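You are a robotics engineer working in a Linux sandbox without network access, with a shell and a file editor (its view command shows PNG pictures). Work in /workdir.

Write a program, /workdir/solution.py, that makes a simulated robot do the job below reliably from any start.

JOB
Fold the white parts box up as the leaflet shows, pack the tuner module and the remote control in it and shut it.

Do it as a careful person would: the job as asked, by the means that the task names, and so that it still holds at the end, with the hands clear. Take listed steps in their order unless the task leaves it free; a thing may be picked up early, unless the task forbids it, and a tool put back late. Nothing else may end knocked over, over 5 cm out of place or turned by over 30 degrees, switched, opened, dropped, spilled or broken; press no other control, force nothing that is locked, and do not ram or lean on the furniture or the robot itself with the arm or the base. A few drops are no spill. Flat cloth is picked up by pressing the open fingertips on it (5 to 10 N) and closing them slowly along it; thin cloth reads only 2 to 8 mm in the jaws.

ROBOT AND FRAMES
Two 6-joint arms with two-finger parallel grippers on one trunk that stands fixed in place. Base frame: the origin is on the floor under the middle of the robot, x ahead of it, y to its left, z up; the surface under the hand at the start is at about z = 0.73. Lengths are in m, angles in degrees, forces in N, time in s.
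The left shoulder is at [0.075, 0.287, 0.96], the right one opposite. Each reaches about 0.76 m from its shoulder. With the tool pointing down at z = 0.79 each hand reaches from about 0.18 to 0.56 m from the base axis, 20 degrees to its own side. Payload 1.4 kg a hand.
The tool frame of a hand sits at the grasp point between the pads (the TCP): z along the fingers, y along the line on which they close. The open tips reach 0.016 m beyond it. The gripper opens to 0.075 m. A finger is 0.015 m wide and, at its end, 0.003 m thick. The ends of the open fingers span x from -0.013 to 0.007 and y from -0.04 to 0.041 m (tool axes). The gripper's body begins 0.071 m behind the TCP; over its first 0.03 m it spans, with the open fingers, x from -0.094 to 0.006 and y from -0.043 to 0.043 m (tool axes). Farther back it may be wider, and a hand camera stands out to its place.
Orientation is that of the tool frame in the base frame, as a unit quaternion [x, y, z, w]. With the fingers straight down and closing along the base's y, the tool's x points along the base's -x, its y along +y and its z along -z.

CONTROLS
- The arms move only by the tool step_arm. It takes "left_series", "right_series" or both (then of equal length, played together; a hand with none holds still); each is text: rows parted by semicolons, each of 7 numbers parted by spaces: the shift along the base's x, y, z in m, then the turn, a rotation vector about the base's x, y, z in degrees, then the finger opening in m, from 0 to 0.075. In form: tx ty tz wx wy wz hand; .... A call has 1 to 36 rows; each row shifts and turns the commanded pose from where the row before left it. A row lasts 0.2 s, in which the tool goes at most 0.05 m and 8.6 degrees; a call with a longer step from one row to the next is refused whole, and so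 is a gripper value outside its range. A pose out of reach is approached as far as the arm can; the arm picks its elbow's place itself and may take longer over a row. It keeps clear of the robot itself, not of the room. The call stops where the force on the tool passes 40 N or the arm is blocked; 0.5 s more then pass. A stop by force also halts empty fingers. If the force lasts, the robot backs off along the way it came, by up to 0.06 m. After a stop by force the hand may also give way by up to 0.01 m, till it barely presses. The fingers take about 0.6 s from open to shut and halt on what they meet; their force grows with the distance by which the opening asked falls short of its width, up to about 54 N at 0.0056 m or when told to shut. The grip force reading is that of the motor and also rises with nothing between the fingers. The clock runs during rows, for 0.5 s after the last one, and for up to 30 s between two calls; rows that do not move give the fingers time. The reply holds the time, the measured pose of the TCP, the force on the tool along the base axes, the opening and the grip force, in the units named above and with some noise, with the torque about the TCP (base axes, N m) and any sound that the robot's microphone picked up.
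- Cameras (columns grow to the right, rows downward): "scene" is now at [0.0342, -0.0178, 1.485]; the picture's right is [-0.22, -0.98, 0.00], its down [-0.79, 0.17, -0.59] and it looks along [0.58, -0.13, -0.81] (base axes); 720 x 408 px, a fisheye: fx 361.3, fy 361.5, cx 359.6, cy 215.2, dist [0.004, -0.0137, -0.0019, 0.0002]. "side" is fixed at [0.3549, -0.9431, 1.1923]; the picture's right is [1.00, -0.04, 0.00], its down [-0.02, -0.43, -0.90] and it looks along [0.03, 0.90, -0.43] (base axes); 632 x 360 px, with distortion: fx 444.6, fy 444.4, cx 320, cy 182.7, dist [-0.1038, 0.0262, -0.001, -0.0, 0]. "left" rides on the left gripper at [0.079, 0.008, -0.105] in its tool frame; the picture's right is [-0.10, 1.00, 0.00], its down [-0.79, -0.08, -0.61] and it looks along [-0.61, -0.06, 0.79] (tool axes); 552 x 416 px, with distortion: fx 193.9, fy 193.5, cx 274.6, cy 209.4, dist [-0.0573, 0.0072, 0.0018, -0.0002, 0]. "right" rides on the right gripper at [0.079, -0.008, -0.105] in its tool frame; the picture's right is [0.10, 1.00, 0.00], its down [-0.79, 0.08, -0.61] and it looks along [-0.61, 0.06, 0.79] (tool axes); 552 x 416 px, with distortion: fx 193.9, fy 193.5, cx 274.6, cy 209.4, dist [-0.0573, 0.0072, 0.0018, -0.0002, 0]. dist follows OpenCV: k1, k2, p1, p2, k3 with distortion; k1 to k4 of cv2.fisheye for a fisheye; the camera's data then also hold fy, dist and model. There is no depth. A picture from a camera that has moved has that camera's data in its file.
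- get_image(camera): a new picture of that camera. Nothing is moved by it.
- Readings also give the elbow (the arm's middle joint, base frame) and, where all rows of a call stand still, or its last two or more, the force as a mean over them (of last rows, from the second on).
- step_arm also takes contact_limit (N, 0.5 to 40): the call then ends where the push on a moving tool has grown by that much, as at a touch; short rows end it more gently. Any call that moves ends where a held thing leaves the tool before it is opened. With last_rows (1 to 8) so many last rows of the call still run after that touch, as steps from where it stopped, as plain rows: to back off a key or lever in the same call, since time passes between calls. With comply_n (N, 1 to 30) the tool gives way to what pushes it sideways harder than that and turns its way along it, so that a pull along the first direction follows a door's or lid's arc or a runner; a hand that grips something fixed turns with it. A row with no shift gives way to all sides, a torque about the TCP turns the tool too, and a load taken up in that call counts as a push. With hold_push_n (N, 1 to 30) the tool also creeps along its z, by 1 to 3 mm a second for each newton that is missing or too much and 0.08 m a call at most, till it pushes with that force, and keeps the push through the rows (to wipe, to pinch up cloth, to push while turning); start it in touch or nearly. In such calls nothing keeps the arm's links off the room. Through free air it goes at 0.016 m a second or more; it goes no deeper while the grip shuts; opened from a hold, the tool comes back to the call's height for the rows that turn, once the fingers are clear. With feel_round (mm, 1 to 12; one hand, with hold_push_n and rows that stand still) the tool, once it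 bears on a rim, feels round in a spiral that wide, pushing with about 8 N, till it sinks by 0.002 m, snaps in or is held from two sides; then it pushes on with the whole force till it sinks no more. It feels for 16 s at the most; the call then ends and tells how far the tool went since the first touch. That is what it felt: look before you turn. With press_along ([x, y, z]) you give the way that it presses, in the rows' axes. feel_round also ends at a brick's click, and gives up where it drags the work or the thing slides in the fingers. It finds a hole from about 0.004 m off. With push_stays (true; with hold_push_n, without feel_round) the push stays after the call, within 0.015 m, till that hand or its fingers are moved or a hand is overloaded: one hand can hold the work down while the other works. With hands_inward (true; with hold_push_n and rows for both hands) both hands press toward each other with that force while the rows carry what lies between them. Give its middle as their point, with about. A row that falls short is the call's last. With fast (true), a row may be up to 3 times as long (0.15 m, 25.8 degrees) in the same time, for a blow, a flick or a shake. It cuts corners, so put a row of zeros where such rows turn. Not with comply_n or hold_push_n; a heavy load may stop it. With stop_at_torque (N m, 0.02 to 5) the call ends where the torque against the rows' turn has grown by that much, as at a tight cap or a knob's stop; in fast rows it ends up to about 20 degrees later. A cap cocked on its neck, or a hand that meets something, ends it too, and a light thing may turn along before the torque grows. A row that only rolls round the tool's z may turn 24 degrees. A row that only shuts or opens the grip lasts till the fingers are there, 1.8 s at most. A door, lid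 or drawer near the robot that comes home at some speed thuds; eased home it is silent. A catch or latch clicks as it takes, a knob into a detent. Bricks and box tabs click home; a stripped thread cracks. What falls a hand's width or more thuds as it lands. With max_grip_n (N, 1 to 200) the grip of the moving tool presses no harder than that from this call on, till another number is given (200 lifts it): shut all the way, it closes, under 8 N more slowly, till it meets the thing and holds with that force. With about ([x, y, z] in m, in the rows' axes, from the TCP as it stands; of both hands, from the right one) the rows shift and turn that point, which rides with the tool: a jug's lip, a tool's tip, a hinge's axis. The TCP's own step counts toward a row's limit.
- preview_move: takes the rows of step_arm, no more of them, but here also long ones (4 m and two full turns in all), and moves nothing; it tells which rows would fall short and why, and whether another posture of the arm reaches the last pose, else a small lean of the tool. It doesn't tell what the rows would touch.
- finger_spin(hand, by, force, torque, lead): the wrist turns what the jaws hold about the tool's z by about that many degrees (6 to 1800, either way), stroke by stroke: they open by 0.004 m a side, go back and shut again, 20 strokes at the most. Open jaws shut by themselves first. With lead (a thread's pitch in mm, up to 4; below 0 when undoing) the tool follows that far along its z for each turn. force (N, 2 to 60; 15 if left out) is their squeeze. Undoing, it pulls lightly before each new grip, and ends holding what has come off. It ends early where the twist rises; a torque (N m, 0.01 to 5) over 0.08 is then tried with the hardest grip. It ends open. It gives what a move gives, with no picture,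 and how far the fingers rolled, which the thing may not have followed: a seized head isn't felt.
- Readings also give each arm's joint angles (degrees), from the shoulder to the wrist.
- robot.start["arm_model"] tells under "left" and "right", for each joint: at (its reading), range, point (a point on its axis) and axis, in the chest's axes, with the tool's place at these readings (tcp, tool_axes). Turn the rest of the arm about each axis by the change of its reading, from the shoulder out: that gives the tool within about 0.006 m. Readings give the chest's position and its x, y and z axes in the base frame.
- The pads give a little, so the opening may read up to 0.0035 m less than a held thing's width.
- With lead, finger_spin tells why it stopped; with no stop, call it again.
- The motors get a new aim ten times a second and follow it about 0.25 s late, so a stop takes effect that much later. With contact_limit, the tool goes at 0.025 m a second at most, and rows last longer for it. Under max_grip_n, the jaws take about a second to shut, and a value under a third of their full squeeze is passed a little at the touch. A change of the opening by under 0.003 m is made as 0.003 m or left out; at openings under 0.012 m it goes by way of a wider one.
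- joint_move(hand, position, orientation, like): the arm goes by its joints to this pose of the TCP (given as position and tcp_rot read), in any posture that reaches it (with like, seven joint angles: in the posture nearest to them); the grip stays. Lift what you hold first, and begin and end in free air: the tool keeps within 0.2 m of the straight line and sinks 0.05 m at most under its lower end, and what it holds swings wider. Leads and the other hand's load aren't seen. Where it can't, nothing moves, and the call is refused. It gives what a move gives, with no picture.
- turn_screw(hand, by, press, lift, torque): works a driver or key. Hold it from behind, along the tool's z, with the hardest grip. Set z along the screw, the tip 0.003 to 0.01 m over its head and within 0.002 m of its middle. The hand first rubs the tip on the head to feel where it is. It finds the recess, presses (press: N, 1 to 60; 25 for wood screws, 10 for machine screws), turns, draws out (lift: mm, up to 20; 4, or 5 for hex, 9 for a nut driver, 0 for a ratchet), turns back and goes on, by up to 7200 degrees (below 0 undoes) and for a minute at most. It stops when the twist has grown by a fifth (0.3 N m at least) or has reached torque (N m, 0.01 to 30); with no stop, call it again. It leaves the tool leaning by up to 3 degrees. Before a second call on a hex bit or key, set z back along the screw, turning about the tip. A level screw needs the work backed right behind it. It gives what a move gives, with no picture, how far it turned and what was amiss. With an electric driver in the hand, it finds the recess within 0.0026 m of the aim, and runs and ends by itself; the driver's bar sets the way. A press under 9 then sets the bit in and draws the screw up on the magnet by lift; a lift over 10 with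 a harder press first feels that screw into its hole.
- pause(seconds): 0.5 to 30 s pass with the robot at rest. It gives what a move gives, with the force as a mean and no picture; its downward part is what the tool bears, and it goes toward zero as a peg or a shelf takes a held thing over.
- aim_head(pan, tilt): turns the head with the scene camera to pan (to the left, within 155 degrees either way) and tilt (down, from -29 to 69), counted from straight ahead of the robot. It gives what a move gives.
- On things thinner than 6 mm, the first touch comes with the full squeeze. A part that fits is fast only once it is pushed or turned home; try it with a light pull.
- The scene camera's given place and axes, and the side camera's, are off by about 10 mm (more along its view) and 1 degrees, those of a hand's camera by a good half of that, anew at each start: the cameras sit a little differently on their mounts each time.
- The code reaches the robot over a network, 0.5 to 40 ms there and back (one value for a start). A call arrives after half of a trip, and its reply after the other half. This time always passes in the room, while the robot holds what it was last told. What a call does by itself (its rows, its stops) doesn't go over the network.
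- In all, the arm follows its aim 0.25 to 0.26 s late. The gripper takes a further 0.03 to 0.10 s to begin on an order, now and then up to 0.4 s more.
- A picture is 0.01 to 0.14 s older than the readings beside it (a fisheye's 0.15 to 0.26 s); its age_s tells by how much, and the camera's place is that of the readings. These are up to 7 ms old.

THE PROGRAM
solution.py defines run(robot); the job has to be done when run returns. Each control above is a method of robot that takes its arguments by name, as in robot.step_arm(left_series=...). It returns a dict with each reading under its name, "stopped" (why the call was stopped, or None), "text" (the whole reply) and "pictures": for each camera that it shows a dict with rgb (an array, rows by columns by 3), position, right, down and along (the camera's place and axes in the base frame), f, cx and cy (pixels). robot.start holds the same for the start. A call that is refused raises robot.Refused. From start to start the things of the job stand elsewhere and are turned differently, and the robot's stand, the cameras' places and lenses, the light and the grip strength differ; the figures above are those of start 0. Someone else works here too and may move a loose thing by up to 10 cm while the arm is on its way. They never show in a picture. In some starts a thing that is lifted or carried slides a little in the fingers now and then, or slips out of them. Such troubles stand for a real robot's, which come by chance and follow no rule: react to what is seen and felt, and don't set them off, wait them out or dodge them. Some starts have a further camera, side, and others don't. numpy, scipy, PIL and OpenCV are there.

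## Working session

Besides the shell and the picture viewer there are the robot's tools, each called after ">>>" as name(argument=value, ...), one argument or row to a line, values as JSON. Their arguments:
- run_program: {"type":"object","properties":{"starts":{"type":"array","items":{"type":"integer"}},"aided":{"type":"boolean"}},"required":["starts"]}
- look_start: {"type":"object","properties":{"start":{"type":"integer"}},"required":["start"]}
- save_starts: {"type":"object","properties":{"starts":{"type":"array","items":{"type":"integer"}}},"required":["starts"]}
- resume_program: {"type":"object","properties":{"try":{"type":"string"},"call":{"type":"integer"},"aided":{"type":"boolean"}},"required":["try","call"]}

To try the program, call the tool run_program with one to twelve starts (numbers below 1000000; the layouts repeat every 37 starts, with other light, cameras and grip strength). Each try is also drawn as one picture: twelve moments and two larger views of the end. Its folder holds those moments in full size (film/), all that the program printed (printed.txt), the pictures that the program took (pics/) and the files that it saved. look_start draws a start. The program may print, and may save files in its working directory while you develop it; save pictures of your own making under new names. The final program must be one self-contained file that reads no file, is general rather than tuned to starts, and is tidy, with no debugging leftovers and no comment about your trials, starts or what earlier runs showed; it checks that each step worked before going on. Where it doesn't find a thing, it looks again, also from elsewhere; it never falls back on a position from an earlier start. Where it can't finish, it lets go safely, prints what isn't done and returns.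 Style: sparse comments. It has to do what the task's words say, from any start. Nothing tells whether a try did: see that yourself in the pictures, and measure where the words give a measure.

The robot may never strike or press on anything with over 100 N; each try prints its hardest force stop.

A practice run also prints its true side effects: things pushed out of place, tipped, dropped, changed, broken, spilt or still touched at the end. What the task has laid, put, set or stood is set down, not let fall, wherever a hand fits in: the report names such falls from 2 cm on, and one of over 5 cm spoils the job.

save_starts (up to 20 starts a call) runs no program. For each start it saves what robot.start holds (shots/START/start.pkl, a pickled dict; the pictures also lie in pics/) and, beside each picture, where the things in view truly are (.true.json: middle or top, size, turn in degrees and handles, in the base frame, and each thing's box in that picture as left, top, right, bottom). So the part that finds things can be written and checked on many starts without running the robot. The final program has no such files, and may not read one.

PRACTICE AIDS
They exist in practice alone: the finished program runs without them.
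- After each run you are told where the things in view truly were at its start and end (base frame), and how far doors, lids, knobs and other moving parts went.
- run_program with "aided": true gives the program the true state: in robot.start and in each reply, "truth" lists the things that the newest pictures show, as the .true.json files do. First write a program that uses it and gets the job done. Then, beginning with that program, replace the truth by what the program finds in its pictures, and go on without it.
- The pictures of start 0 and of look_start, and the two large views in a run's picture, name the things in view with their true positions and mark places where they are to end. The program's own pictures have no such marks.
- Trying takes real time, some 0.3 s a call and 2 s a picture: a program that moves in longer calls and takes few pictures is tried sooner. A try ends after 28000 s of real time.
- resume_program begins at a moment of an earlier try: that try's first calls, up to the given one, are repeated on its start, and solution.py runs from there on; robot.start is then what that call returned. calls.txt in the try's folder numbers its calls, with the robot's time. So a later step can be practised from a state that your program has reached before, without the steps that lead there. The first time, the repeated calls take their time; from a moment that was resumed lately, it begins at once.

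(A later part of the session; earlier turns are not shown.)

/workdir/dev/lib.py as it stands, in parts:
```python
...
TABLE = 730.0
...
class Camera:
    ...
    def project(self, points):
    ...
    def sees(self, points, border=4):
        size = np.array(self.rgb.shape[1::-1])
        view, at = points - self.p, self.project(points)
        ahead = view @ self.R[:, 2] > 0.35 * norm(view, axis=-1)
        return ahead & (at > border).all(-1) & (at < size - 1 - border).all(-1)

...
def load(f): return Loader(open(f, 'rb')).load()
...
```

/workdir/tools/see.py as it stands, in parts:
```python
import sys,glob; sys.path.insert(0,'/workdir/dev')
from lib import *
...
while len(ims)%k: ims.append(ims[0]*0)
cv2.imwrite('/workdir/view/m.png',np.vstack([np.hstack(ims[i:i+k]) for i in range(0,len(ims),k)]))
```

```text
truly, at the end (base frame, m): white parts box middle [0.328, -0.001, 0.731], turned -18.0 degrees; tuner module middle [0.242, 0.325, 0.738], turned 53.0 degrees; white parts box inside top [0.329, 0.0, 0.733], turned -18.0 degrees; remote control middle [0.457, -0.375, 0.738], turned 44.0 degrees; white parts box front wall middle [0.297, -0.097, 0.731], turned to -0.0 degrees (shut 90.0, open 0.0); white parts box wall top middle [0.287, -0.128, 0.732], turned to 0.0 degrees (shut 90.0, open 0.0); white parts box left side middle [0.209, 0.038, 0.732], turned to 0.1 degrees (shut 90.0, open 0.0); white parts box back wall middle [0.36, 0.094, 0.732], turned to 0.0 degrees (shut 90.0, open 0.0); white parts box left front ear middle [0.179, -0.055, 0.732], turned to 0.0 degrees (shut 90.0, open 0.0); white parts box right side middle [0.448, -0.04, 0.732], turned to 0.2 degrees (shut 90.0, open 0.0); white parts box inner wall middle [0.277, -0.158, 0.732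], turned to 0.0 degrees (shut 90.0, open 0.0); white parts box right front ear middle [0.418, -0.133, 0.732], turned to -0.0 degrees (shut 90.0, open 0.0); white parts box left back ear middle [0.239, 0.13, 0.732], turned to 0.1 degrees (shut 90.0, open 0.0); white parts box right back ear middle [0.478, 0.052, 0.732], turned to 0.2 degrees (shut 90.0, open 0.0); white parts box lid middle [0.389, 0.185, 0.732], turned to -0.0 degrees (shut 90.0, open 0.0); white parts box left lid wing middle [0.282, 0.223, 0.732], turned to 0.1 degrees (shut 90.0, open 0.0)
truly, parts that move: white parts box right front ear turns from 90 (shut) to 0 (open) degrees: -0 at the start, -0 to -0 on the way, -0 at the end; white parts box wall top turns from 90 (shut) to 0 (open) degrees: -0 at the start, -0 to -0 on the way, 0 at the end; white parts box inner wall turns from 90 (shut) to 0 (open) degrees: -0 at the start, -0 to -0 on the way, 0 at the end; white parts box front wall turns from 90 (shut) to 0 (open) degrees: -0 at the start, -0 to -0 on the way, -0 at the end; white parts box right side turns from 90 (shut) to 0 (open) degrees: -0 at the start, -0 to 0.2 on the way, 0.2 at the end; white parts box left back ear turns from 90 (shut) to 0 (open) degrees: 0 at the start, 0 to 0.1 on the way, 0.1 at the end; white parts box left side turns from 90 (shut) to 0 (open) degrees: 0 at the start, 0 to 0.1 on the way, 0.1 at the end; white parts box left front ear turns from 90 (shut) to 0 (open) degrees: -0 at the start, -0 to -0 on the way, 0 at the end

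start 63: the program ran to its end; ended at 49 s after 43 calls; force stops 0; side effects: none; picture: runs/060_start63/film.png
truly, at the start (base frame, m): white parts box middle [0.421, 0.024, 0.731], turned 170.0 degrees; tuner module middle [0.43, 0.408, 0.738], turned 99.0 degrees; white parts box inside top [0.42, 0.022, 0.733], turned 170.0 degrees; remote control middle [0.637, -0.319, 0.738], turned 6.0 degrees; green magnet ring middle [0.338, -0.536, 0.745], turned -78.0 degrees; white parts box right front ear middle [0.313, 0.141, 0.731], turned to -0.0 degrees (shut 90.0, open 0.0); spacer ring middle [0.438, -0.535, 0.745], turned -90.0 degrees; blue magnet ring middle [0.338, -0.602, 0.745], turned -78.0 degrees; white parts box wall top middle [0.443, 0.155, 0.731], turned to -0.0 degrees (shut 90.0, open 0.0); white parts box front wall middle [0.438, 0.124, 0.731], turned to -0.0 degrees (shut 90.0, open 0.0); white parts box inner wall middle [0.448, 0.187, 0.731], turned to -0.0 degrees (shut 90.0, open 0.0); red magnet ring middle [0.433, -0.6, 0.745], turned -105.0 degrees; white parts box right side middle [0.297, 0.045, 0.731], turned to -0.0 degrees (shut 90.0, open 0.0); ring board middle [0.388, -0.635, 0.737], turned -90.0 degrees; spacer ring middle [0.343, -0.669, 0.745], turned -90.0 degrees; green magnet ring middle [0.433, -0.668, 0.745], turned -105.0 degrees
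truly, at the end (base frame, m): white parts box middle [0.425, 0.029, 0.731], turned 170.0 degrees; tuner module middle [0.43, 0.408, 0.738], turned 99.0 degrees; white parts box inside top [0.425, 0.028, 0.733], turned 170.0 degrees; remote control middle [0.637, -0.319, 0.738], turned 6.0 degrees; white parts box back wall middle [0.408, -0.07, 0.732], turned to 0.0 degrees (shut 90.0, open 0.0); white parts box right side middle [0.302, 0.051, 0.732], turned to 0.2 degrees (shut 90.0, open 0.0); white parts box front wall middle [0.443, 0.128, 0.731], turned to -0.0 degrees (shut 90.0, open 0.0); white parts box right back ear middle [0.285, -0.045, 0.732], turned to 0.2 degrees (shut 90.0, open 0.0); white parts box left side middle [0.549, 0.008, 0.732], turned to 0.2 degrees (shut 90.0, open 0.0); white parts box wall top middle [0.448, 0.16, 0.731], turned to 0.0 degrees (shut 90.0, open 0.0); white parts box left back ear middle [0.532, -0.089, 0.732], turned to 0.2 degrees (shut 90.0, open 0.0); white parts box right front ear middle [0.319, 0.147, 0.732], turned to 0.0 degrees (shut 90.0, open 0.0); white parts box lid middle [0.392, -0.164, 0.732], turned to -0.0 degrees (shut 90.0, open 0.0); white parts box left front ear middle [0.566, 0.104, 0.732], turned to 0.0 degrees (shut 90.0, open 0.0); white parts box inner wall middle [0.454, 0.192, 0.732], turned to 0.0 degrees (shut 90.0, open 0.0); white parts box right lid wing middle [0.279, -0.148, 0.732], turned to 0.1 degrees (shut 90.0, open 0.0)
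truly, parts that move: white parts box right front ear turns from 90 (shut) to 0 (open) degrees: -0 at the start, -0 to -0 on the way, 0 at the end; white parts box wall top turns from 90 (shut) to 0 (open) degrees: -0 at the start, -0 to -0 on the way, 0 at the end; white parts box front wall turns from 90 (shut) to 0 (open) degrees: -0 at the start, -0 to -0 on the way, -0 at the end; white parts box inner wall turns from 90 (shut) to 0 (open) degrees: -0 at the start, -0 to -0 on the way, 0 at the end; white parts box right side turns from 90 (shut) to 0 (open) degrees: -0 at the start, -0 to 0.2 on the way, 0.2 at the end; white parts box lid flap turns from 90 (shut) to 0 (open) degrees: -0 at the start, -0 to -0 on the way, 0 at the end; white parts box right lid wing turns from 90 (shut) to 0 (open) degrees: 0 at the start, 0 to 0.1 on the way, 0.1 at the end; white parts box lid turns from 90 (shut) to 0 (open) degrees: -0 at the start, -0 to -0 on the way, -0 at the end

start 64: the program ran to its end; ended at 52 s after 43 calls; force stops 0; side effects: none; picture: runs/060_start64/film.png
truly, at the start (base frame, m): white parts box middle [0.388, -0.074, 0.731], turned 3.0 degrees; tuner module middle [0.289, 0.336, 0.738], turned -168.0 degrees; white parts box inside top [0.388, -0.072, 0.733], turned 3.0 degrees; remote control middle [0.459, -0.367, 0.738], turned -158.0 degrees; white parts box inner wall middle [0.397, -0.239, 0.731], turned to -0.0 degrees (shut 90.0, open 0.0); white parts box wall top middle [0.395, -0.207, 0.731], turned to -0.0 degrees (shut 90.0, open 0.0); white parts box left lid wing middle [0.263, 0.119, 0.731], turned to 0.0 degrees (shut 90.0, open 0.0); white parts box lid middle [0.377, 0.122, 0.731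], turned to -0.0 degrees (shut 90.0, open 0.0); white parts box front wall middle [0.394, -0.174, 0.731], turned to -0.0 degrees (shut 90.0, open 0.0); white parts box lid flap middle [0.372, 0.213, 0.731], turned to -0.0 degrees (shut 90.0, open 0.0); white parts box back wall middle [0.382, 0.027, 0.731], turned to -0.0 degrees (shut 90.0, open 0.0); white parts box left front ear middle [0.268, -0.178, 0.731], turned to -0.0 degrees (shut 90.0, open 0.0); white parts box left back ear middle [0.257, 0.017, 0.731], turned to 0.0 degrees (shut 90.0, open 0.0); white parts box right front ear middle [0.519, -0.164, 0.731], turned to -0.0 degrees (shut 90.0, open 0.0); white parts box right lid wing middle [0.491, 0.132, 0.731], turned to 0.0 degrees (shut 90.0, open 0.0); white parts box left side middle [0.263, -0.081, 0.731], turned to 0.0 degrees (shut 90.0, open 0.0)
truly, at the end (base frame, m): white parts box middle [0.39, -0.07, 0.731], turned 4.0 degrees; tuner module middle [0.289, 0.336, 0.738], turned -168.0 degrees; white parts box inside top [0.39, -0.068, 0.733], turned 4.0 degrees; remote control middle [0.459, -0.367, 0.738], turned -158.0 degrees; white parts box front wall middle [0.397, -0.17, 0.732], turned to 0.0 degrees (shut 90.0, open 0.0); white parts box left side middle [0.265, -0.078, 0.732], turned to 0.1 degrees (shut 90.0, open 0.0); white parts box wall top middle [0.399, -0.203, 0.732], turned to 0.1 degrees (shut 90.0, open 0.0); white parts box back wall middle [0.384, 0.031, 0.732], turned to 0.0 degrees (shut 90.0, open 0.0); white parts box left front ear middle [0.271, -0.175, 0.732], turned to 0.0 degrees (shut 90.0, open 0.0); white parts box right side middle [0.516, -0.062, 0.732], turned to 0.2 degrees (shut 90.0, open 0.0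); white parts box inner wall middle [0.401, -0.235, 0.732], turned to 0.0 degrees (shut 90.0, open 0.0); white parts box left back ear middle [0.259, 0.02, 0.732], turned to 0.1 degrees (shut 90.0, open 0.0); white parts box right front ear middle [0.522, -0.159, 0.732], turned to 0.0 degrees (shut 90.0, open 0.0); white parts box right back ear middle [0.509, 0.035, 0.732], turned to 0.1 degrees (shut 90.0, open 0.0); white parts box lid middle [0.378, 0.126, 0.732], turned to -0.0 degrees (shut 90.0, open 0.0); white parts box lid flap middle [0.372, 0.217, 0.731], turned to 0.0 degrees (shut 90.0, open 0.0)
truly, parts that move: white parts box inner wall turns from 90 (shut) to 0 (open) degrees: -0 at the start, -0 to -0 on the way, 0 at the end; white parts box wall top turns from 90 (shut) to 0 (open) degrees: -0 at the start, -0 to 0.1 on the way, 0.1 at the end; white parts box left lid wing turns from 90 (shut) to 0 (open) degrees: 0 at the start, 0 to 0.1 on the way, 0.1 at the end; white parts box lid turns from 90 (shut) to 0 (open) degrees: -0 at the start, -0 to -0 on the way, -0 at the end; white parts box front wall turns from 90 (shut) to 0 (open) degrees: -0 at the start, -0 to -0 on the way, 0 at the end; white parts box lid flap turns from 90 (shut) to 0 (open) degrees: -0 at the start, -0 to -0 on the way, 0 at the end; white parts box back wall turns from 90 (shut) to 0 (open) degrees: -0 at the start, -0 to -0 on the way, 0 at the end; white parts box left front ear turns from 90 (shut) to 0 (open) degrees: -0 at the start, -0 to -0 on the way, 0 at the end

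start 68: the program ran to its end; ended at 47 s after 43 calls; force stops 0; side effects: none; picture: runs/060_start68/film.png
truly, at the start (base frame, m): white parts box middle [0.36, 0.183, 0.731], turned -3.0 degrees; tuner module middle [0.36, 0.568, 0.738], turned 130.0 degrees; white parts box inside top [0.36, 0.185, 0.733], turned -3.0 degrees; remote control middle [0.3, -0.132, 0.738], turned 57.0 degrees; white parts box inner wall middle [0.35, 0.019, 0.731], turned to -0.0 degrees (shut 90.0, open 0.0); white parts box wall top middle [0.352, 0.05, 0.731], turned to -0.0 degrees (shut 90.0, open 0.0); white parts box left front ear middle [0.229, 0.093, 0.731], turned to -0.0 degrees (shut 90.0, open 0.0); white parts box front wall middle [0.354, 0.083, 0.731], turned to -0.0 degrees (shut 90.0, open 0.0); white parts box left side middle [0.235, 0.191, 0.731], turned to 0.0 degrees (shut 90.0, open 0.0); white parts box left back ear middle [0.241, 0.288, 0.731], turned to 0.0 degrees (shut 90.0, open 0.0); white parts box right front ear middle [0.48, 0.078, 0.731], turned to -0.0 degrees (shut 90.0, open 0.0); white parts box back wall middle [0.366, 0.284, 0.731], turned to -0.0 degrees (shut 90.0, open 0.0); white parts box left lid wing middle [0.259, 0.389, 0.731], turned to 0.0 degrees (shut 90.0, open 0.0); white parts box lid middle [0.372, 0.379, 0.731], turned to -0.0 degrees (shut 90.0, open 0.0); white parts box right side middle [0.486, 0.176, 0.731], turned to -0.0 degrees (shut 90.0, open 0.0); white parts box lid flap middle [0.377, 0.47, 0.731], turned to -0.0 degrees (shut 90.0, open 0.0)
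truly, at the end (base frame, m): white parts box middle [0.361, 0.194, 0.731], turned -3.0 degrees; white parts box inside top [0.361, 0.196, 0.733], turned -3.0 degrees; remote control middle [0.3, -0.132, 0.738], turned 57.0 degrees; white parts box front wall middle [0.355, 0.094, 0.731], turned to -0.0 degrees (shut 90.0, open 0.0); white parts box wall top middle [0.353, 0.061, 0.731], turned to 0.0 degrees (shut 90.0, open 0.0); white parts box left side middle [0.235, 0.201, 0.732], turned to 0.2 degrees (shut 90.0, open 0.0); white parts box back wall middle [0.366, 0.295, 0.732], turned to 0.0 degrees (shut 90.0, open 0.0); white parts box left front ear middle [0.23, 0.103, 0.732], turned to 0.0 degrees (shut 90.0, open 0.0); white parts box right side middle [0.486, 0.187, 0.732], turned to 0.2 degrees (shut 90.0, open 0.0); white parts box inner wall middle [0.352, 0.029, 0.732], turned to 0.0 degrees (shut 90.0, open 0.0); white parts box right front ear middle [0.481, 0.09, 0.732], turned to 0.0 degrees (shut 90.0, open 0.0); white parts box left back ear middle [0.24, 0.298, 0.732], turned to 0.2 degrees (shut 90.0, open 0.0); green magnet ring middle [0.288, -0.386, 0.745], turned -78.0 degrees; white parts box right back ear middle [0.491, 0.285, 0.732], turned to 0.2 degrees (shut 90.0, open 0.0); spacer ring middle [0.388, -0.385, 0.745], turned -90.0 degrees; blue magnet ring middle [0.288, -0.452, 0.745], turned -78.0 degrees
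truly, parts that move: white parts box inner wall turns from 90 (shut) to 0 (open) degrees: -0 at the start, -0 to -0 on the way, 0 at the end; white parts box wall top turns from 90 (shut) to 0 (open) degrees: -0 at the start, -0 to -0 on the way, 0 at the end; white parts box left front ear turns from 90 (shut) to 0 (open) degrees: -0 at the start, -0 to -0 on the way, 0 at the end; white parts box front wall turns from 90 (shut) to 0 (open) degrees: -0 at the start, -0 to -0 on the way, -0 at the end; white parts box left side turns from 90 (shut) to 0 (open) degrees: 0 at the start, 0 to 0.2 on the way, 0.2 at the end; white parts box left back ear turns from 90 (shut) to 0 (open) degrees: 0 at the start, 0 to 0.2 on the way, 0.2 at the end; white parts box right front ear turns from 90 (shut) to 0 (open) degrees: -0 at the start, -0 to -0 on the way, 0 at the end; white parts box back wall turns from 90 (shut) to 0 (open) degrees: -0 at the start, -0 to -0 on the way, 0 at the end

start 71: the program ran to its end; ended at 46 s after 43 calls; force stops 0; side effects: none; picture: runs/060_start71/film.png
truly, at the start (base frame, m): white parts box middle [0.309, 0.012, 0.731], turned -26.0 degrees; tuner module middle [0.259, 0.376, 0.738], turned -97.0 degrees; white parts box inside top [0.31, 0.014, 0.733], turned -26.0 degrees; remote control middle [0.366, -0.325, 0.738], turned -78.0 degrees; white parts box right front ear middle [0.378, -0.131, 0.731], turned to -0.0 degrees (shut 90.0, open 0.0); white parts box right side middle [0.421, -0.044, 0.731], turned to -0.0 degrees (shut 90.0, open 0.0); white parts box front wall middle [0.264, -0.078, 0.731], turned to -0.0 degrees (shut 90.0, open 0.0); white parts box wall top middle [0.25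, -0.107, 0.731], turned to -0.0 degrees (shut 90.0, open 0.0); white parts box left lid wing middle [0.296, 0.241, 0.731], turned to 0.0 degrees (shut 90.0, open 0.0); white parts box lid middle [0.396, 0.188, 0.731], turned to -0.0 degrees (shut 90.0, open 0.0); white parts box inner wall middle [0.235, -0.136, 0.731], turned to -0.0 degrees (shut 90.0, open 0.0); white parts box back wall middle [0.354, 0.102, 0.731], turned to -0.0 degrees (shut 90.0, open 0.0); white parts box left back ear middle [0.24, 0.155, 0.731], turned to 0.0 degrees (shut 90.0, open 0.0); white parts box lid flap middle [0.437, 0.269, 0.731], turned to -0.0 degrees (shut 90.0, open 0.0); white parts box right lid wing middle [0.5, 0.14, 0.731], turned to 0.0 degrees (shut 90.0, open 0.0); white parts box right back ear middle [0.465, 0.044, 0.731], turned to 0.0 degrees (shut 90.0, open 0.0)
truly, at the end (base frame, m): white parts box middle [0.31, 0.025, 0.731], turned -27.0 degrees; tuner module middle [0.259, 0.376, 0.738], turned -97.0 degrees; white parts box inside top [0.311, 0.027, 0.733], turned -27.0 degrees; remote control middle [0.366, -0.325, 0.738], turned -78.0 degrees; white parts box front wall middle [0.265, -0.065, 0.732], turned to 0.0 degrees (shut 90.0, open 0.0); white parts box wall top middle [0.251, -0.094, 0.732], turned to 0.0 degrees (shut 90.0, open 0.0); white parts box left side middle [0.198, 0.082, 0.732], turned to 0.2 degrees (shut 90.0, open 0.0); white parts box back wall middle [0.356, 0.115, 0.731], turned to 0.0 degrees (shut 90.0, open 0.0); white parts box right side middle [0.423, -0.031, 0.732], turned to 0.2 degrees (shut 90.0, open 0.0); white parts box inner wall middle [0.236, -0.122, 0.732], turned to 0.0 degrees (shut 90.0, open 0.0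); white parts box left front ear middle [0.154, -0.006, 0.732], turned to 0.0 degrees (shut 90.0, open 0.0); white parts box right front ear middle [0.379, -0.118, 0.732], turned to 0.0 degrees (shut 90.0, open 0.0); white parts box left back ear middle [0.242, 0.169, 0.732], turned to 0.2 degrees (shut 90.0, open 0.0); white parts box right back ear middle [0.466, 0.056, 0.732], turned to 0.2 degrees (shut 90.0, open 0.0); white parts box lid middle [0.398, 0.201, 0.731], turned to -0.0 degrees (shut 90.0, open 0.0); white parts box left lid wing middle [0.298, 0.254, 0.732], turned to 0.1 degrees (shut 90.0, open 0.0)
truly, parts that move: white parts box right front ear turns from 90 (shut) to 0 (open) degrees: -0 at the start, -0 to -0 on the way, 0 at the end; white parts box right side turns from 90 (shut) to 0 (open) degrees: -0 at the start, -0 to 0.2 on the way, 0.2 at the end; white parts box front wall turns from 90 (shut) to 0 (open) degrees: -0 at the start, -0 to 0.1 on the way, 0 at the end; white parts box wall top turns from 90 (shut) to 0 (open) degrees: -0 at the start, -0 to -0 on the way, 0 at the end; white parts box left lid wing turns from 90 (shut) to 0 (open) degrees: 0 at the start, 0 to 0.1 on the way, 0.1 at the end; white parts box lid turns from 90 (shut) to 0 (open) degrees: -0 at the start, -0 to -0 on the way, -0 at the end; white parts box inner wall turns from 90 (shut) to 0 (open) degrees: -0 at the start, -0 to -0 on the way, 0 at the end; white parts box back wall turns from 90 (shut) to 0 (open) degrees: -0 at the start, -0 to -0 on the way, 0 at the end

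start 73: the program ran to its end; ended at 47 s after 43 calls; force stops 0; side effects: none; picture: runs/060_start73/film.png
truly, at the start (base frame, m): white parts box middle [0.32, 0.038, 0.731], turned 26.0 degrees; tuner module middle [0.374, 0.543, 0.738], turned 111.0 degrees; white parts box inside top [0.319, 0.039, 0.733], turned 26.0 degrees; remote control middle [0.483, -0.23, 0.738], turned -74.0 degrees; white parts box right lid wing middle [0.335, 0.267, 0.731], turned to 0.0 degrees (shut 90.0, open 0.0); white parts box left front ear middle [0.249, -0.105, 0.731], turned to -0.0 degrees (shut 90.0, open 0.0); white parts box lid middle [0.234, 0.214, 0.731], turned to -0.0 degrees (shut 90.0, open 0.0); white parts box right back ear middle [0.39, 0.18, 0.731], turned to 0.0 degrees (shut 90.0, open 0.0); white parts box left side middle [0.207, -0.017, 0.731], turned to 0.0 degrees (shut 90.0, open 0.0); white parts box front wall middle [0.364, -0.053, 0.731], turned to -0.0 degrees (shut 90.0, open 0.0); white parts box back wall middle [0.276, 0.128, 0.731], turned to -0.0 degrees (shut 90.0, open 0.0); white parts box wall top middle [0.378, -0.082, 0.731], turned to -0.0 degrees (shut 90.0, open 0.0); white parts box lid flap middle [0.195, 0.296, 0.731], turned to 0.0 degrees (shut 90.0, open 0.0); white parts box inner wall middle [0.391, -0.111, 0.731], turned to -0.0 degrees (shut 90.0, open 0.0); white parts box left back ear middle [0.164, 0.071, 0.731], turned to 0.0 degrees (shut 90.0, open 0.0); white parts box right side middle [0.433, 0.092, 0.731], turned to -0.0 degrees (shut 90.0, open 0.0)
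truly, at the end (base frame, m): white parts box middle [0.319, 0.047, 0.732], turned 26.0 degrees; tuner module middle [0.374, 0.543, 0.738], turned 111.0 degrees; white parts box inside top [0.318, 0.049, 0.733], turned 26.0 degrees; remote control middle [0.483, -0.23, 0.738], turned -74.0 degrees; white parts box front wall middle [0.363, -0.043, 0.732], turned to 0.0 degrees (shut 90.0, open 0.0); white parts box left side middle [0.206, -0.008, 0.732], turned to 0.2 degrees (shut 90.0, open 0.0); white parts box back wall middle [0.274, 0.138, 0.732], turned to 0.0 degrees (shut 90.0, open 0.0); white parts box wall top middle [0.377, -0.072, 0.732], turned to 0.0 degrees (shut 90.0, open 0.0); white parts box left front ear middle [0.249, -0.096, 0.732], turned to 0.0 degrees (shut 90.0, open 0.0); white parts box right side middle [0.432, 0.102, 0.732], turned to 0.1 degrees (shut 90.0, open 0.0); white parts box left back ear middle [0.163, 0.08, 0.732], turned to 0.3 degrees (shut 90.0, open 0.0); white parts box inner wall middle [0.391, -0.101, 0.732], turned to 0.0 degrees (shut 90.0, open 0.0); white parts box right front ear middle [0.474, 0.015, 0.732], turned to 0.0 degrees (shut 90.0, open 0.0); white parts box right back ear middle [0.389, 0.19, 0.732], turned to 0.2 degrees (shut 90.0, open 0.0); spacer ring middle [0.338, -0.435, 0.745], turned -90.0 degrees; green magnet ring middle [0.238, -0.436, 0.745], turned -78.0 degrees
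truly, parts that move: white parts box right lid wing turns from 90 (shut) to 0 (open) degrees: 0 at the start, 0 to 0 on the way, 0 at the end; white parts box left front ear turns from 90 (shut) to 0 (open) degrees: -0 at the start, -0 to -0 on the way, 0 at the end; white parts box lid turns from 90 (shut) to 0 (open) degrees: -0 at the start, -0 to -0 on the way, -0 at the end; white parts box right back ear turns from 90 (shut) to 0 (open) degrees: 0 at the start, 0 to 0.2 on the way, 0.2 at the end; white parts box left side turns from 90 (shut) to 0 (open) degrees: 0 at the start, 0 to 0.2 on the way, 0.2 at the end; white parts box front wall turns from 90 (shut) to 0 (open) degrees: -0 at the start, -0 to 0.1 on the way, 0 at the end; white parts box back wall turns from 90 (shut) to 0 (open) degrees: -0 at the start, -0 to -0 on the way, 0 at the end; white parts box wall top turns from 90 (shut) to 0 (open) degrees: -0 at the start, -0 to -0 on the way, 0 at the end

start 50: the program ran to its end; ended at 47 s after 43 calls; force stops 0; side effects: none; picture: runs/060_start50/film.png
truly, at the start (base frame, m): white parts box middle [0.508, 0.072, 0.731], turned 163.0 degrees; tuner module middle [0.555, 0.332, 0.738], turned -135.0 degrees; white parts box inside top [0.508, 0.071, 0.733], turned 163.0 degrees; remote control middle [0.612, -0.385, 0.738], turned 147.0 degrees; white parts box right side middle [0.388, 0.11, 0.731], turned to -0.0 degrees (shut 90.0, open 0.0); white parts box right front ear middle [0.418, 0.203, 0.731], turned to -0.0 degrees (shut 90.0, open 0.0); white parts box right lid wing middle [0.34, -0.084, 0.731], turned to 0.0 degrees (shut 90.0, open 0.0); white parts box right back ear middle [0.359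, 0.017, 0.731], turned to 0.0 degrees (shut 90.0, open 0.0); white parts box lid flap middle [0.422, -0.202, 0.731], turned to -0.0 degrees (shut 90.0, open 0.0); white parts box lid middle [0.449, -0.115, 0.731], turned to -0.0 degrees (shut 90.0, open 0.0); white parts box front wall middle [0.538, 0.168, 0.731], turned to -0.0 degrees (shut 90.0, open 0.0); white parts box back wall middle [0.478, -0.024, 0.731], turned to -0.0 degrees (shut 90.0, open 0.0); white parts box wall top middle [0.548, 0.199, 0.731], turned to -0.0 degrees (shut 90.0, open 0.0); white parts box inner wall middle [0.558, 0.23, 0.731], turned to -0.0 degrees (shut 90.0, open 0.0); white parts box left lid wing middle [0.557, -0.152, 0.731], turned to 0.0 degrees (shut 90.0, open 0.0); white parts box left back ear middle [0.599, -0.059, 0.731], turned to 0.0 degrees (shut 90.0, open 0.0)
truly, at the end (base frame, m): white parts box middle [0.503, 0.074, 0.731], turned 163.0 degrees; tuner module middle [0.555, 0.332, 0.738], turned -135.0 degrees; white parts box inside top [0.503, 0.073, 0.733], turned 163.0 degrees; remote control middle [0.703, -0.422, 0.738], turned 149.0 degrees; white parts box back wall middle [0.474, -0.022, 0.732], turned to 0.0 degrees (shut 90.0, open 0.0); white parts box right side middle [0.383, 0.11, 0.732], turned to 0.2 degrees (shut 90.0, open 0.0); white parts box front wall middle [0.532, 0.171, 0.732], turned to -0.0 degrees (shut 90.0, open 0.0); white parts box left side middle [0.624, 0.038, 0.732], turned to 0.2 degrees (shut 90.0, open 0.0); white parts box right back ear middle [0.355, 0.017, 0.732], turned to 0.2 degrees (shut 90.0, open 0.0); white parts box wall top middle [0.541, 0.202, 0.731], turned to 0.0 degrees (shut 90.0, open 0.0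); white parts box left back ear middle [0.595, -0.055, 0.732], turned to 0.2 degrees (shut 90.0, open 0.0); white parts box right front ear middle [0.411, 0.204, 0.732], turned to 0.0 degrees (shut 90.0, open 0.0); white parts box lid middle [0.447, -0.114, 0.732], turned to -0.0 degrees (shut 90.0, open 0.0); white parts box left front ear middle [0.651, 0.132, 0.732], turned to 0.0 degrees (shut 90.0, open 0.0); white parts box inner wall middle [0.551, 0.232, 0.732], turned to 0.0 degrees (shut 90.0, open 0.0); white parts box right lid wing middle [0.337, -0.084, 0.732], turned to 0.0 degrees (shut 90.0, open 0.0)
truly, parts that move: white parts box right side turns from 90 (shut) to 0 (open) degrees: -0 at the start, -0 to 0.2 on the way, 0.2 at the end; white parts box right front ear turns from 90 (shut) to 0 (open) degrees: -0 at the start, -0 to -0 on the way, 0 at the end; white parts box right lid wing turns from 90 (shut) to 0 (open) degrees: 0 at the start, 0 to 0 on the way, 0 at the end; white parts box right back ear turns from 90 (shut) to 0 (open) degrees: 0 at the start, 0 to 0.2 on the way, 0.2 at the end; white parts box lid flap turns from 90 (shut) to 0 (open) degrees: -0 at the start, -0 to -0 on the way, -0 at the end; white parts box lid turns from 90 (shut) to 0 (open) degrees: -0 at the start, -0 to -0 on the way, -0 at the end; white parts box front wall turns from 90 (shut) to 0 (open) degrees: -0 at the start, -0 to -0 on the way, -0 at the end; white parts box back wall turns from 90 (shut) to 0 (open) degrees: -0 at the start, -0 to -0 on the way, 0 at the end
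```

```bash
cd /workdir; grep -h "dragged\|released" runs/060_*/log.txt | cut -c1-110 | head -24; cat runs/060_start50/log.txt | cut -c1-200 | head -8; grep -h VISION runs/060_*/log.txt | head -20; ls runs/060_start50/*.pkl | xargs -n1 basename | tr '\n' ' '; wc -l /tmp/map?.txt
```

```text
34 dragged 60 0 28 1 | r tip 19 -33 1 err 0 2 -2 F 2 -4 -10 g 59.7 | | box moved 0 28 1 tilt 0
36 released 0 28 1 | r tip 30 -28 76 err 1 2 -4 F -0 0 3 g 60.0 |
41 dragged 0 1 -24 -1 | r tip -15 37 1 err 3 2 -2 F -2 3 -9 g 0.0 | | box moved 1 -24 -1 tilt 0
43 released 1 -24 -1 | r tip -5 42 75 err 3 1 -5 F -0 0 3 g 0.0 |
34 dragged 60 -1 19 0 | l tip -7 40 2 err -2 1 -1 F -0 4 -9 g 60.0 | | box moved -1 19 0 tilt 0
36 released -1 20 0 | l tip -18 38 77 err -2 0 -3 F -0 0 3 g 60.0 |
41 dragged 0 1 -16 0 | l tip -2 -25 1 err -6 15 -2 F 1 -6 -11 g 0.0 | | box moved 1 -15 0 tilt 0
43 released 1 -17 0 | l tip -7 -40 77 err 0 2 -3 F -0 -0 3 g 0.0 |
34 dragged 60 2 26 0 | l tip 21 -30 4 err -2 3 1 F 2 -4 -10 g 59.7 | | box moved 2 26 0 tilt 0
36 released 2 26 0 | l tip 34 -25 77 err 1 1 -2 F 0 -0 4 g 60.0 |
41 dragged 0 1 -24 0 | l tip -18 27 5 err 5 -6 2 F -3 4 -11 g 0.0 | | box moved 1 -24 0 tilt 0
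43 released 1 -25 0 | l tip -11 39 77 err 1 -1 -3 F 0 1 4 g 0.0 |
34 dragged 60 2 28 0 | l tip -22 -32 5 err 0 1 2 F -2 -3 -10 g 59.7 | | box moved 2 28 0 tilt 0
36 released 2 29 0 | l tip -13 -39 83 err -1 1 3 F -0 -0 2 g 59.9 |
41 dragged 0 0 -17 0 | l tip 15 17 5 err -7 -16 2 F 4 5 -14 g 0.0 | | box moved 0 -16 0 tilt 0
43 released 0 -17 0 | l tip 28 25 81 err -4 -1 1 F 1 0 3 g 0.0 |
34 dragged 60 -3 23 0 | l tip 17 -37 1 err 5 1 -2 F 0 -4 -10 g 59.8 | | box moved -3 23 0 tilt 0
36 released -3 23 0 | l tip 25 -35 77 err 1 -1 -3 F 0 0 3 g 60.1 |
41 dragged 0 -2 -21 0 | l tip -6 31 1 err 6 -7 -2 F -2 5 -11 g 0.0 | | box moved -2 -21 0 tilt 0
43 released -2 -21 0 | l tip 2 40 76 err 2 -2 -4 F 0 0 3 g 0.0 |
34 dragged 60 -1 21 0 | l tip -9 -36 2 err 0 3 -1 F -1 -4 -9 g 60.1 | | box moved -1 21 0 tilt 0
36 released -1 21 0 | l tip 5 -40 77 err 2 1 -3 F 0 -0 4 g 60.1 |
41 dragged 0 1 -21 0 | l tip 9 29 2 err -1 -10 -1 F 1 5 -10 g 0.0 | | box moved 1 -21 0 tilt 0
43 released 1 -21 0 | l tip 21 33 77 err -0 -3 -3 F 1 0 3 g 0.0 |
16 tuner module (180, 20, 0) 1.2 |
22 remote control (0, 35, -20) 1.2 |
34 dragged 60 -3 23 0 | l tip 17 -37 1 err 5 1 -2 F 0 -4 -10 g 59.8 | | box moved -3 23 0 tilt 0
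36 released -3 23 0 | l tip 25 -35 77 err 1 -1 -3 F 0 0 3 g 60.1 |
41 dragged 0 -2 -21 0 | l tip -6 31 1 err 6 -7 -2 F -2 5 -11 g 0.0 | | box moved -2 -21 0 tilt 0
43 released -2 -21 0 | l tip 2 40 76 err 2 -2 -4 F 0 0 3 g 0.0 |
p_004_scene.pkl p_007_scene.pkl p_010_scene.pkl p_014_left.pkl p_016_right.pkl p_019_left.pkl p_021_left.pkl p_025_right.pkl p_027_right.pkl p_032_left.pkl p_036_scene.pkl p_039_left.pkl p_043_scene.pkl   40 /tmp/map1.txt
  40 /tmp/map2.txt
  80 total
```

```bash
cd /workdir; cat > /tmp/v.py <<'E'
import sys; sys.path.insert(0,'/workdir/dev')
from lib import *
import glob
def rect(cam,xs,ys,z):
    G=np.stack(np.meshgrid(xs,ys,[z],indexing='ij'),-1)[:,:,0]
    uv=cam.project(G).astype(np.float32); im=cv2.remap(np.ascontiguousarray(cam.rgb[...,::-1]),uv[...,0],uv[...,1],cv2.INTER_LINEAR); im[~cam.sees(G)]=0; return im
ims=[]
for d in sorted(glob.glob('runs/060_*')):
    f=sorted(glob.glob(d+'/p_*scene.pkl'))[0]; P=load(f)
    im=rect(P['cam'],np.arange(900,100,-3.),np.arange(760,-700,-3.),TABLE); cv2.putText(im,d[14:],(5,20),0,0.7,(0,0,255),2); ims.append(im)
cv2.imwrite('view/m.png',np.vstack([np.hstack(ims[i:i+3]) for i in range(0,12,3)]))
E
python /tmp/v.py
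```

```text
(no output)
```

View /workdir/view/m.png

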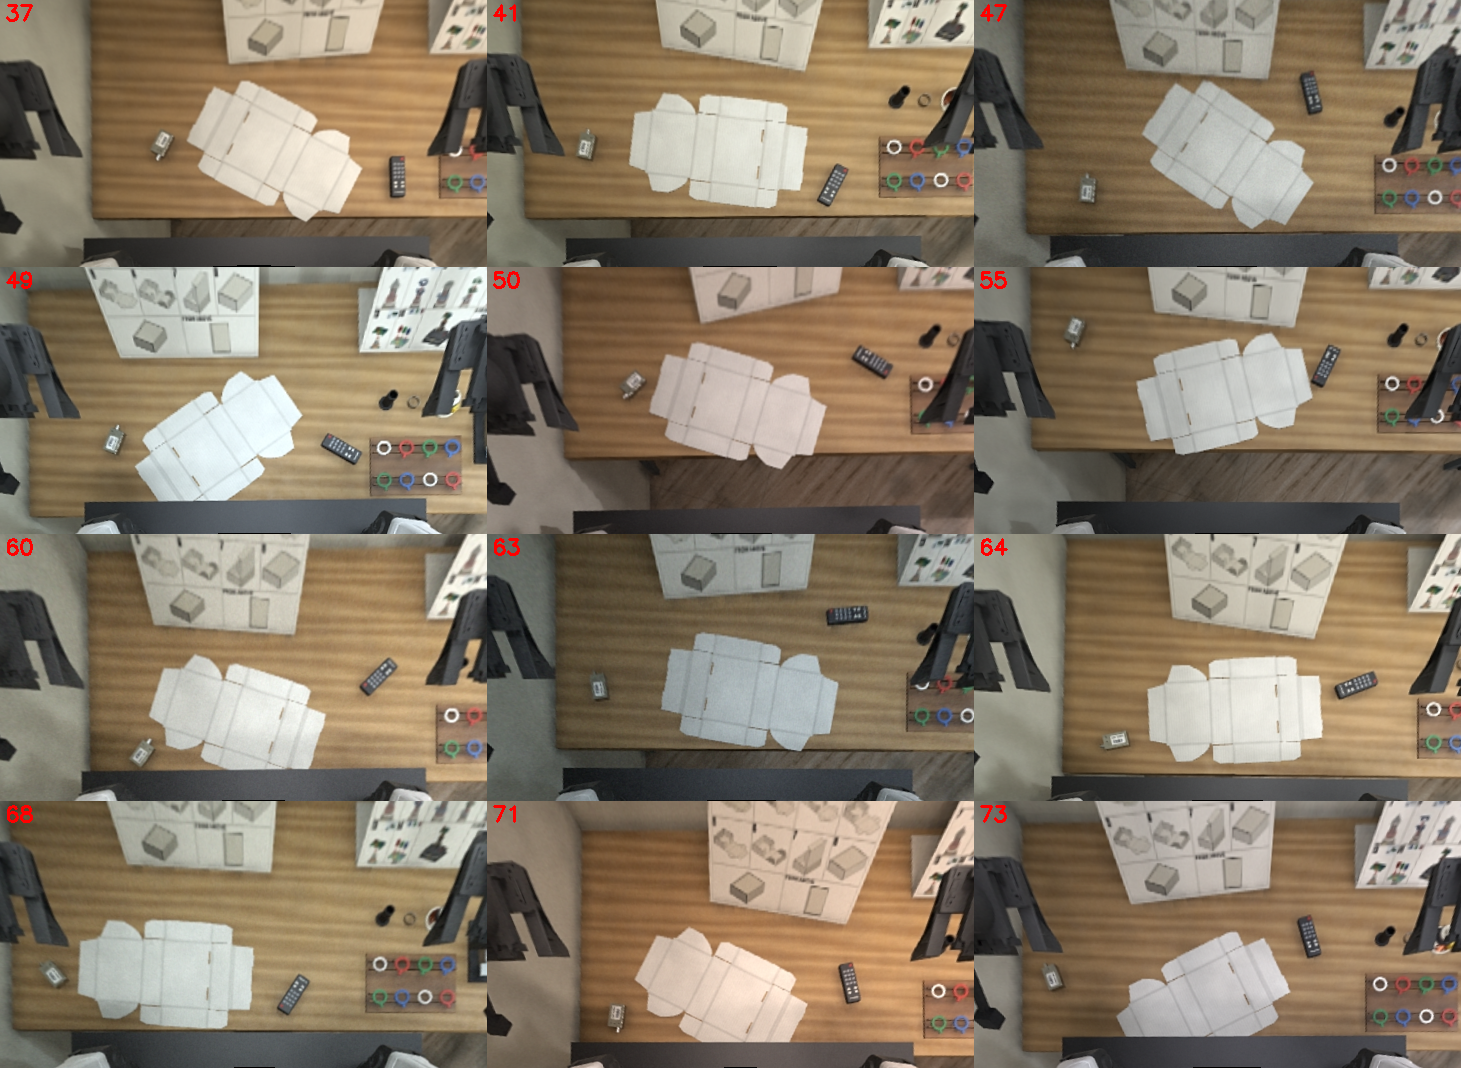

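```bash
cd /workdir; echo "x y yaw | fR pR fL pL eRF eLF eRB eLB top roll fRw pRw fLw pLw flap lift raise lid"; cat /tmp/map1.txt /tmp/map2.txt | awk '{printf "%s %s %s |",$1,$2,$3; for(i=4;i<=NF;i++){v=$i; printf "%s%s", (i==8||i==12||i==14||i==19)?" ":"", (v<0?"-":(v>=0.95?"#":int(v*10+0.5)))}; print ""}' | paste - - - -
```

```text
x y yaw | fR pR fL pL eRF eLF eRB eLB top roll fRw pRw fLw pLw flap lift raise lid
350 -40 150 |7### #0-# #9 ---#- 8-4	350 -40 165 |47## #8-# ## --##- 6-#	350 -40 180 |-1## ###9 8# 12##9 21#	350 -40 195 |4### -##8 33 7#-6# 60#
350 20 150 |3### #3-# #5 ---#- 6-4	350 20 165 |4### #8-# ## --##- 7-#	350 20 180 |-1## #### 8# 12##9 41#	350 20 195 |5### -##9 33 2#-7# 52#
350 80 150 |5### #1-# #8 ---#- 6-4	350 80 165 |5### #7-# ## --##- 8-#	350 80 180 |-1## 9### 8# 12##9 51#	350 80 195 |67## -##2 33 5#-## 62#
350 140 150 |7### #--# #7 ---#- --4	350 140 165 |5### #8-# #8 --##- --#	350 140 180 |11## 9### 87 02##7 11#	350 140 195 |67## -##4 33 6#-## 22#
350 200 150 |9### #--# #4 ---#- --4	350 200 165 |7### ##-# #5 --##- --8	350 200 180 |11## 9### 88 -2##9 -1#	350 200 195 |67## -##- 33 ##-## -2#
390 -40 150 |#### #--# 79 --##- 9-9	390 -40 165 |#### #-9# 9# 3-##3 71#	390 -40 180 |8### #### ## ##### 51#	390 -40 195 |#98# 9##7 9# 18-5# 40#
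390 20 150 |#### #--# #6 --##- 9-#	390 20 165 |#### #89# ## 3-##3 71#	390 20 180 |9### #### ## 7#### 41#	390 20 195 |##9# 9#91 9# -#-5# 42#
390 80 150 |3##9 #1-# #8 --##- 4-#	390 80 165 |5#8# #79# ## --##3 11#	390 80 180 |9### #### #9 6#### 31#	390 80 195 |#### 9##1 9# -#-5# 62#
390 140 150 |3### #--# #6 --##- --#	390 140 165 |6### #99# #6 --##3 -1#	390 140 180 |6### #### #7 4#### -1#	390 140 195 |#### ###- 97 -#-## -2#
390 200 150 |8### #--# #4 --##- --9	390 200 165 |7### ##9# #5 -3##3 -1#	390 200 180 |6### ###1 #7 9#### -1#	390 200 195 |9### ###- 95 8#-#8 -2#
430 -40 150 |#### #-9# 79 11##0 9-#	430 -40 165 |#### #-## 7# #8### 71#	430 -40 180 |3#78 #### 9# 54#8# 62#	430 -40 195 |##66 ###2 ## -3-4# 30#
430 20 150 |#### #-9# 77 1###0 7-#	430 20 165 |##77 #0## 99 ##### 51#	430 20 180 |3#57 #### ## 5#### 31#	430 20 195 |###9 ###- ## -#--# 30#
430 80 150 |6#4# #-9# #7 -9##0 --#	430 80 165 |7#27 #4## #8 ##### -1#	430 80 180 |4#98 ###9 #9 5#### 11#	430 80 195 |#### ###- #9 -#--# 02#
430 140 150 |1#-9 #-9# #4 19##0 --#	430 140 165 |2#09 #### #5 ####8 -1#	430 140 180 |5### ###2 #7 2#7## -1#	430 140 195 |##9# ###- #7 -#--# -2#
430 200 150 |4### #-9# #- 19##0 --5	430 200 165 |2#7# ###8 #4 ##### -1#	430 200 180 |4### ###- #3 -#-98 -1#	430 200 195 |#### ###- #3 -#-#6 -27
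470 -40 150 |##8# #-## 77 #8##7 71#	470 -40 165 |##46 #-## 7# #4### 41#	470 -40 180 |2#-0 #5## 7# -0-6# 62#	470 -40 195 |3#-1 ###- ## ----# --#
470 20 150 |7#48 #-## 74 8###7 11#	470 20 165 |7#-1 #-## 7# ##### 21#	470 20 180 |2#-- ###7 8# -#-## 31#	470 20 195 |##24 ###- ## -6--# 30#
470 80 150 |3#04 #-## 7- 7###3 -1#	470 80 165 |-#-- #-## 87 ##### -1#	470 80 180 |2#-3 #9#- #6 -#-## -1#	470 80 195 |9#89 ###- #7 -#--# -0#
470 140 150 |-#-0 #-## 8- 7###7 -18	470 140 165 |-#-- #-#8 94 ####7 -1#	470 140 180 |1#-6 #6#- #6 0#-97 -1#	470 140 195 |7### ###- #3 -#--5 -2#
470 200 150 |1#-6 #-#9 9- 4#### -1-	470 200 165 |-#-3 #-#- #- ##7## -19	470 200 180 |0#-7 #6#- #1 -#-87 -1-	470 200 195 |5##8 55#- #2 -#--2 -2-
```

```bash
cd /workdir; cat > /tmp/v2.py <<'E'
import sys; sys.path.insert(0,'/workdir/dev')
from lib import *
import glob
ims=[]
for s in (37,63,71):
    for n in ('019_left','021_left','025_right','027_right'):
        P=load(f'runs/060_start{s}/p_{n}.pkl'); ims.append(cv2.resize(P['cam'].rgb[...,::-1],(368,277),interpolation=cv2.INTER_AREA))
cv2.imwrite('view/m.png',np.vstack([np.hstack(ims[i:i+4]) for i in range(0,12,4)]))
E
python /tmp/v2.py
```

```text
(no output)
```

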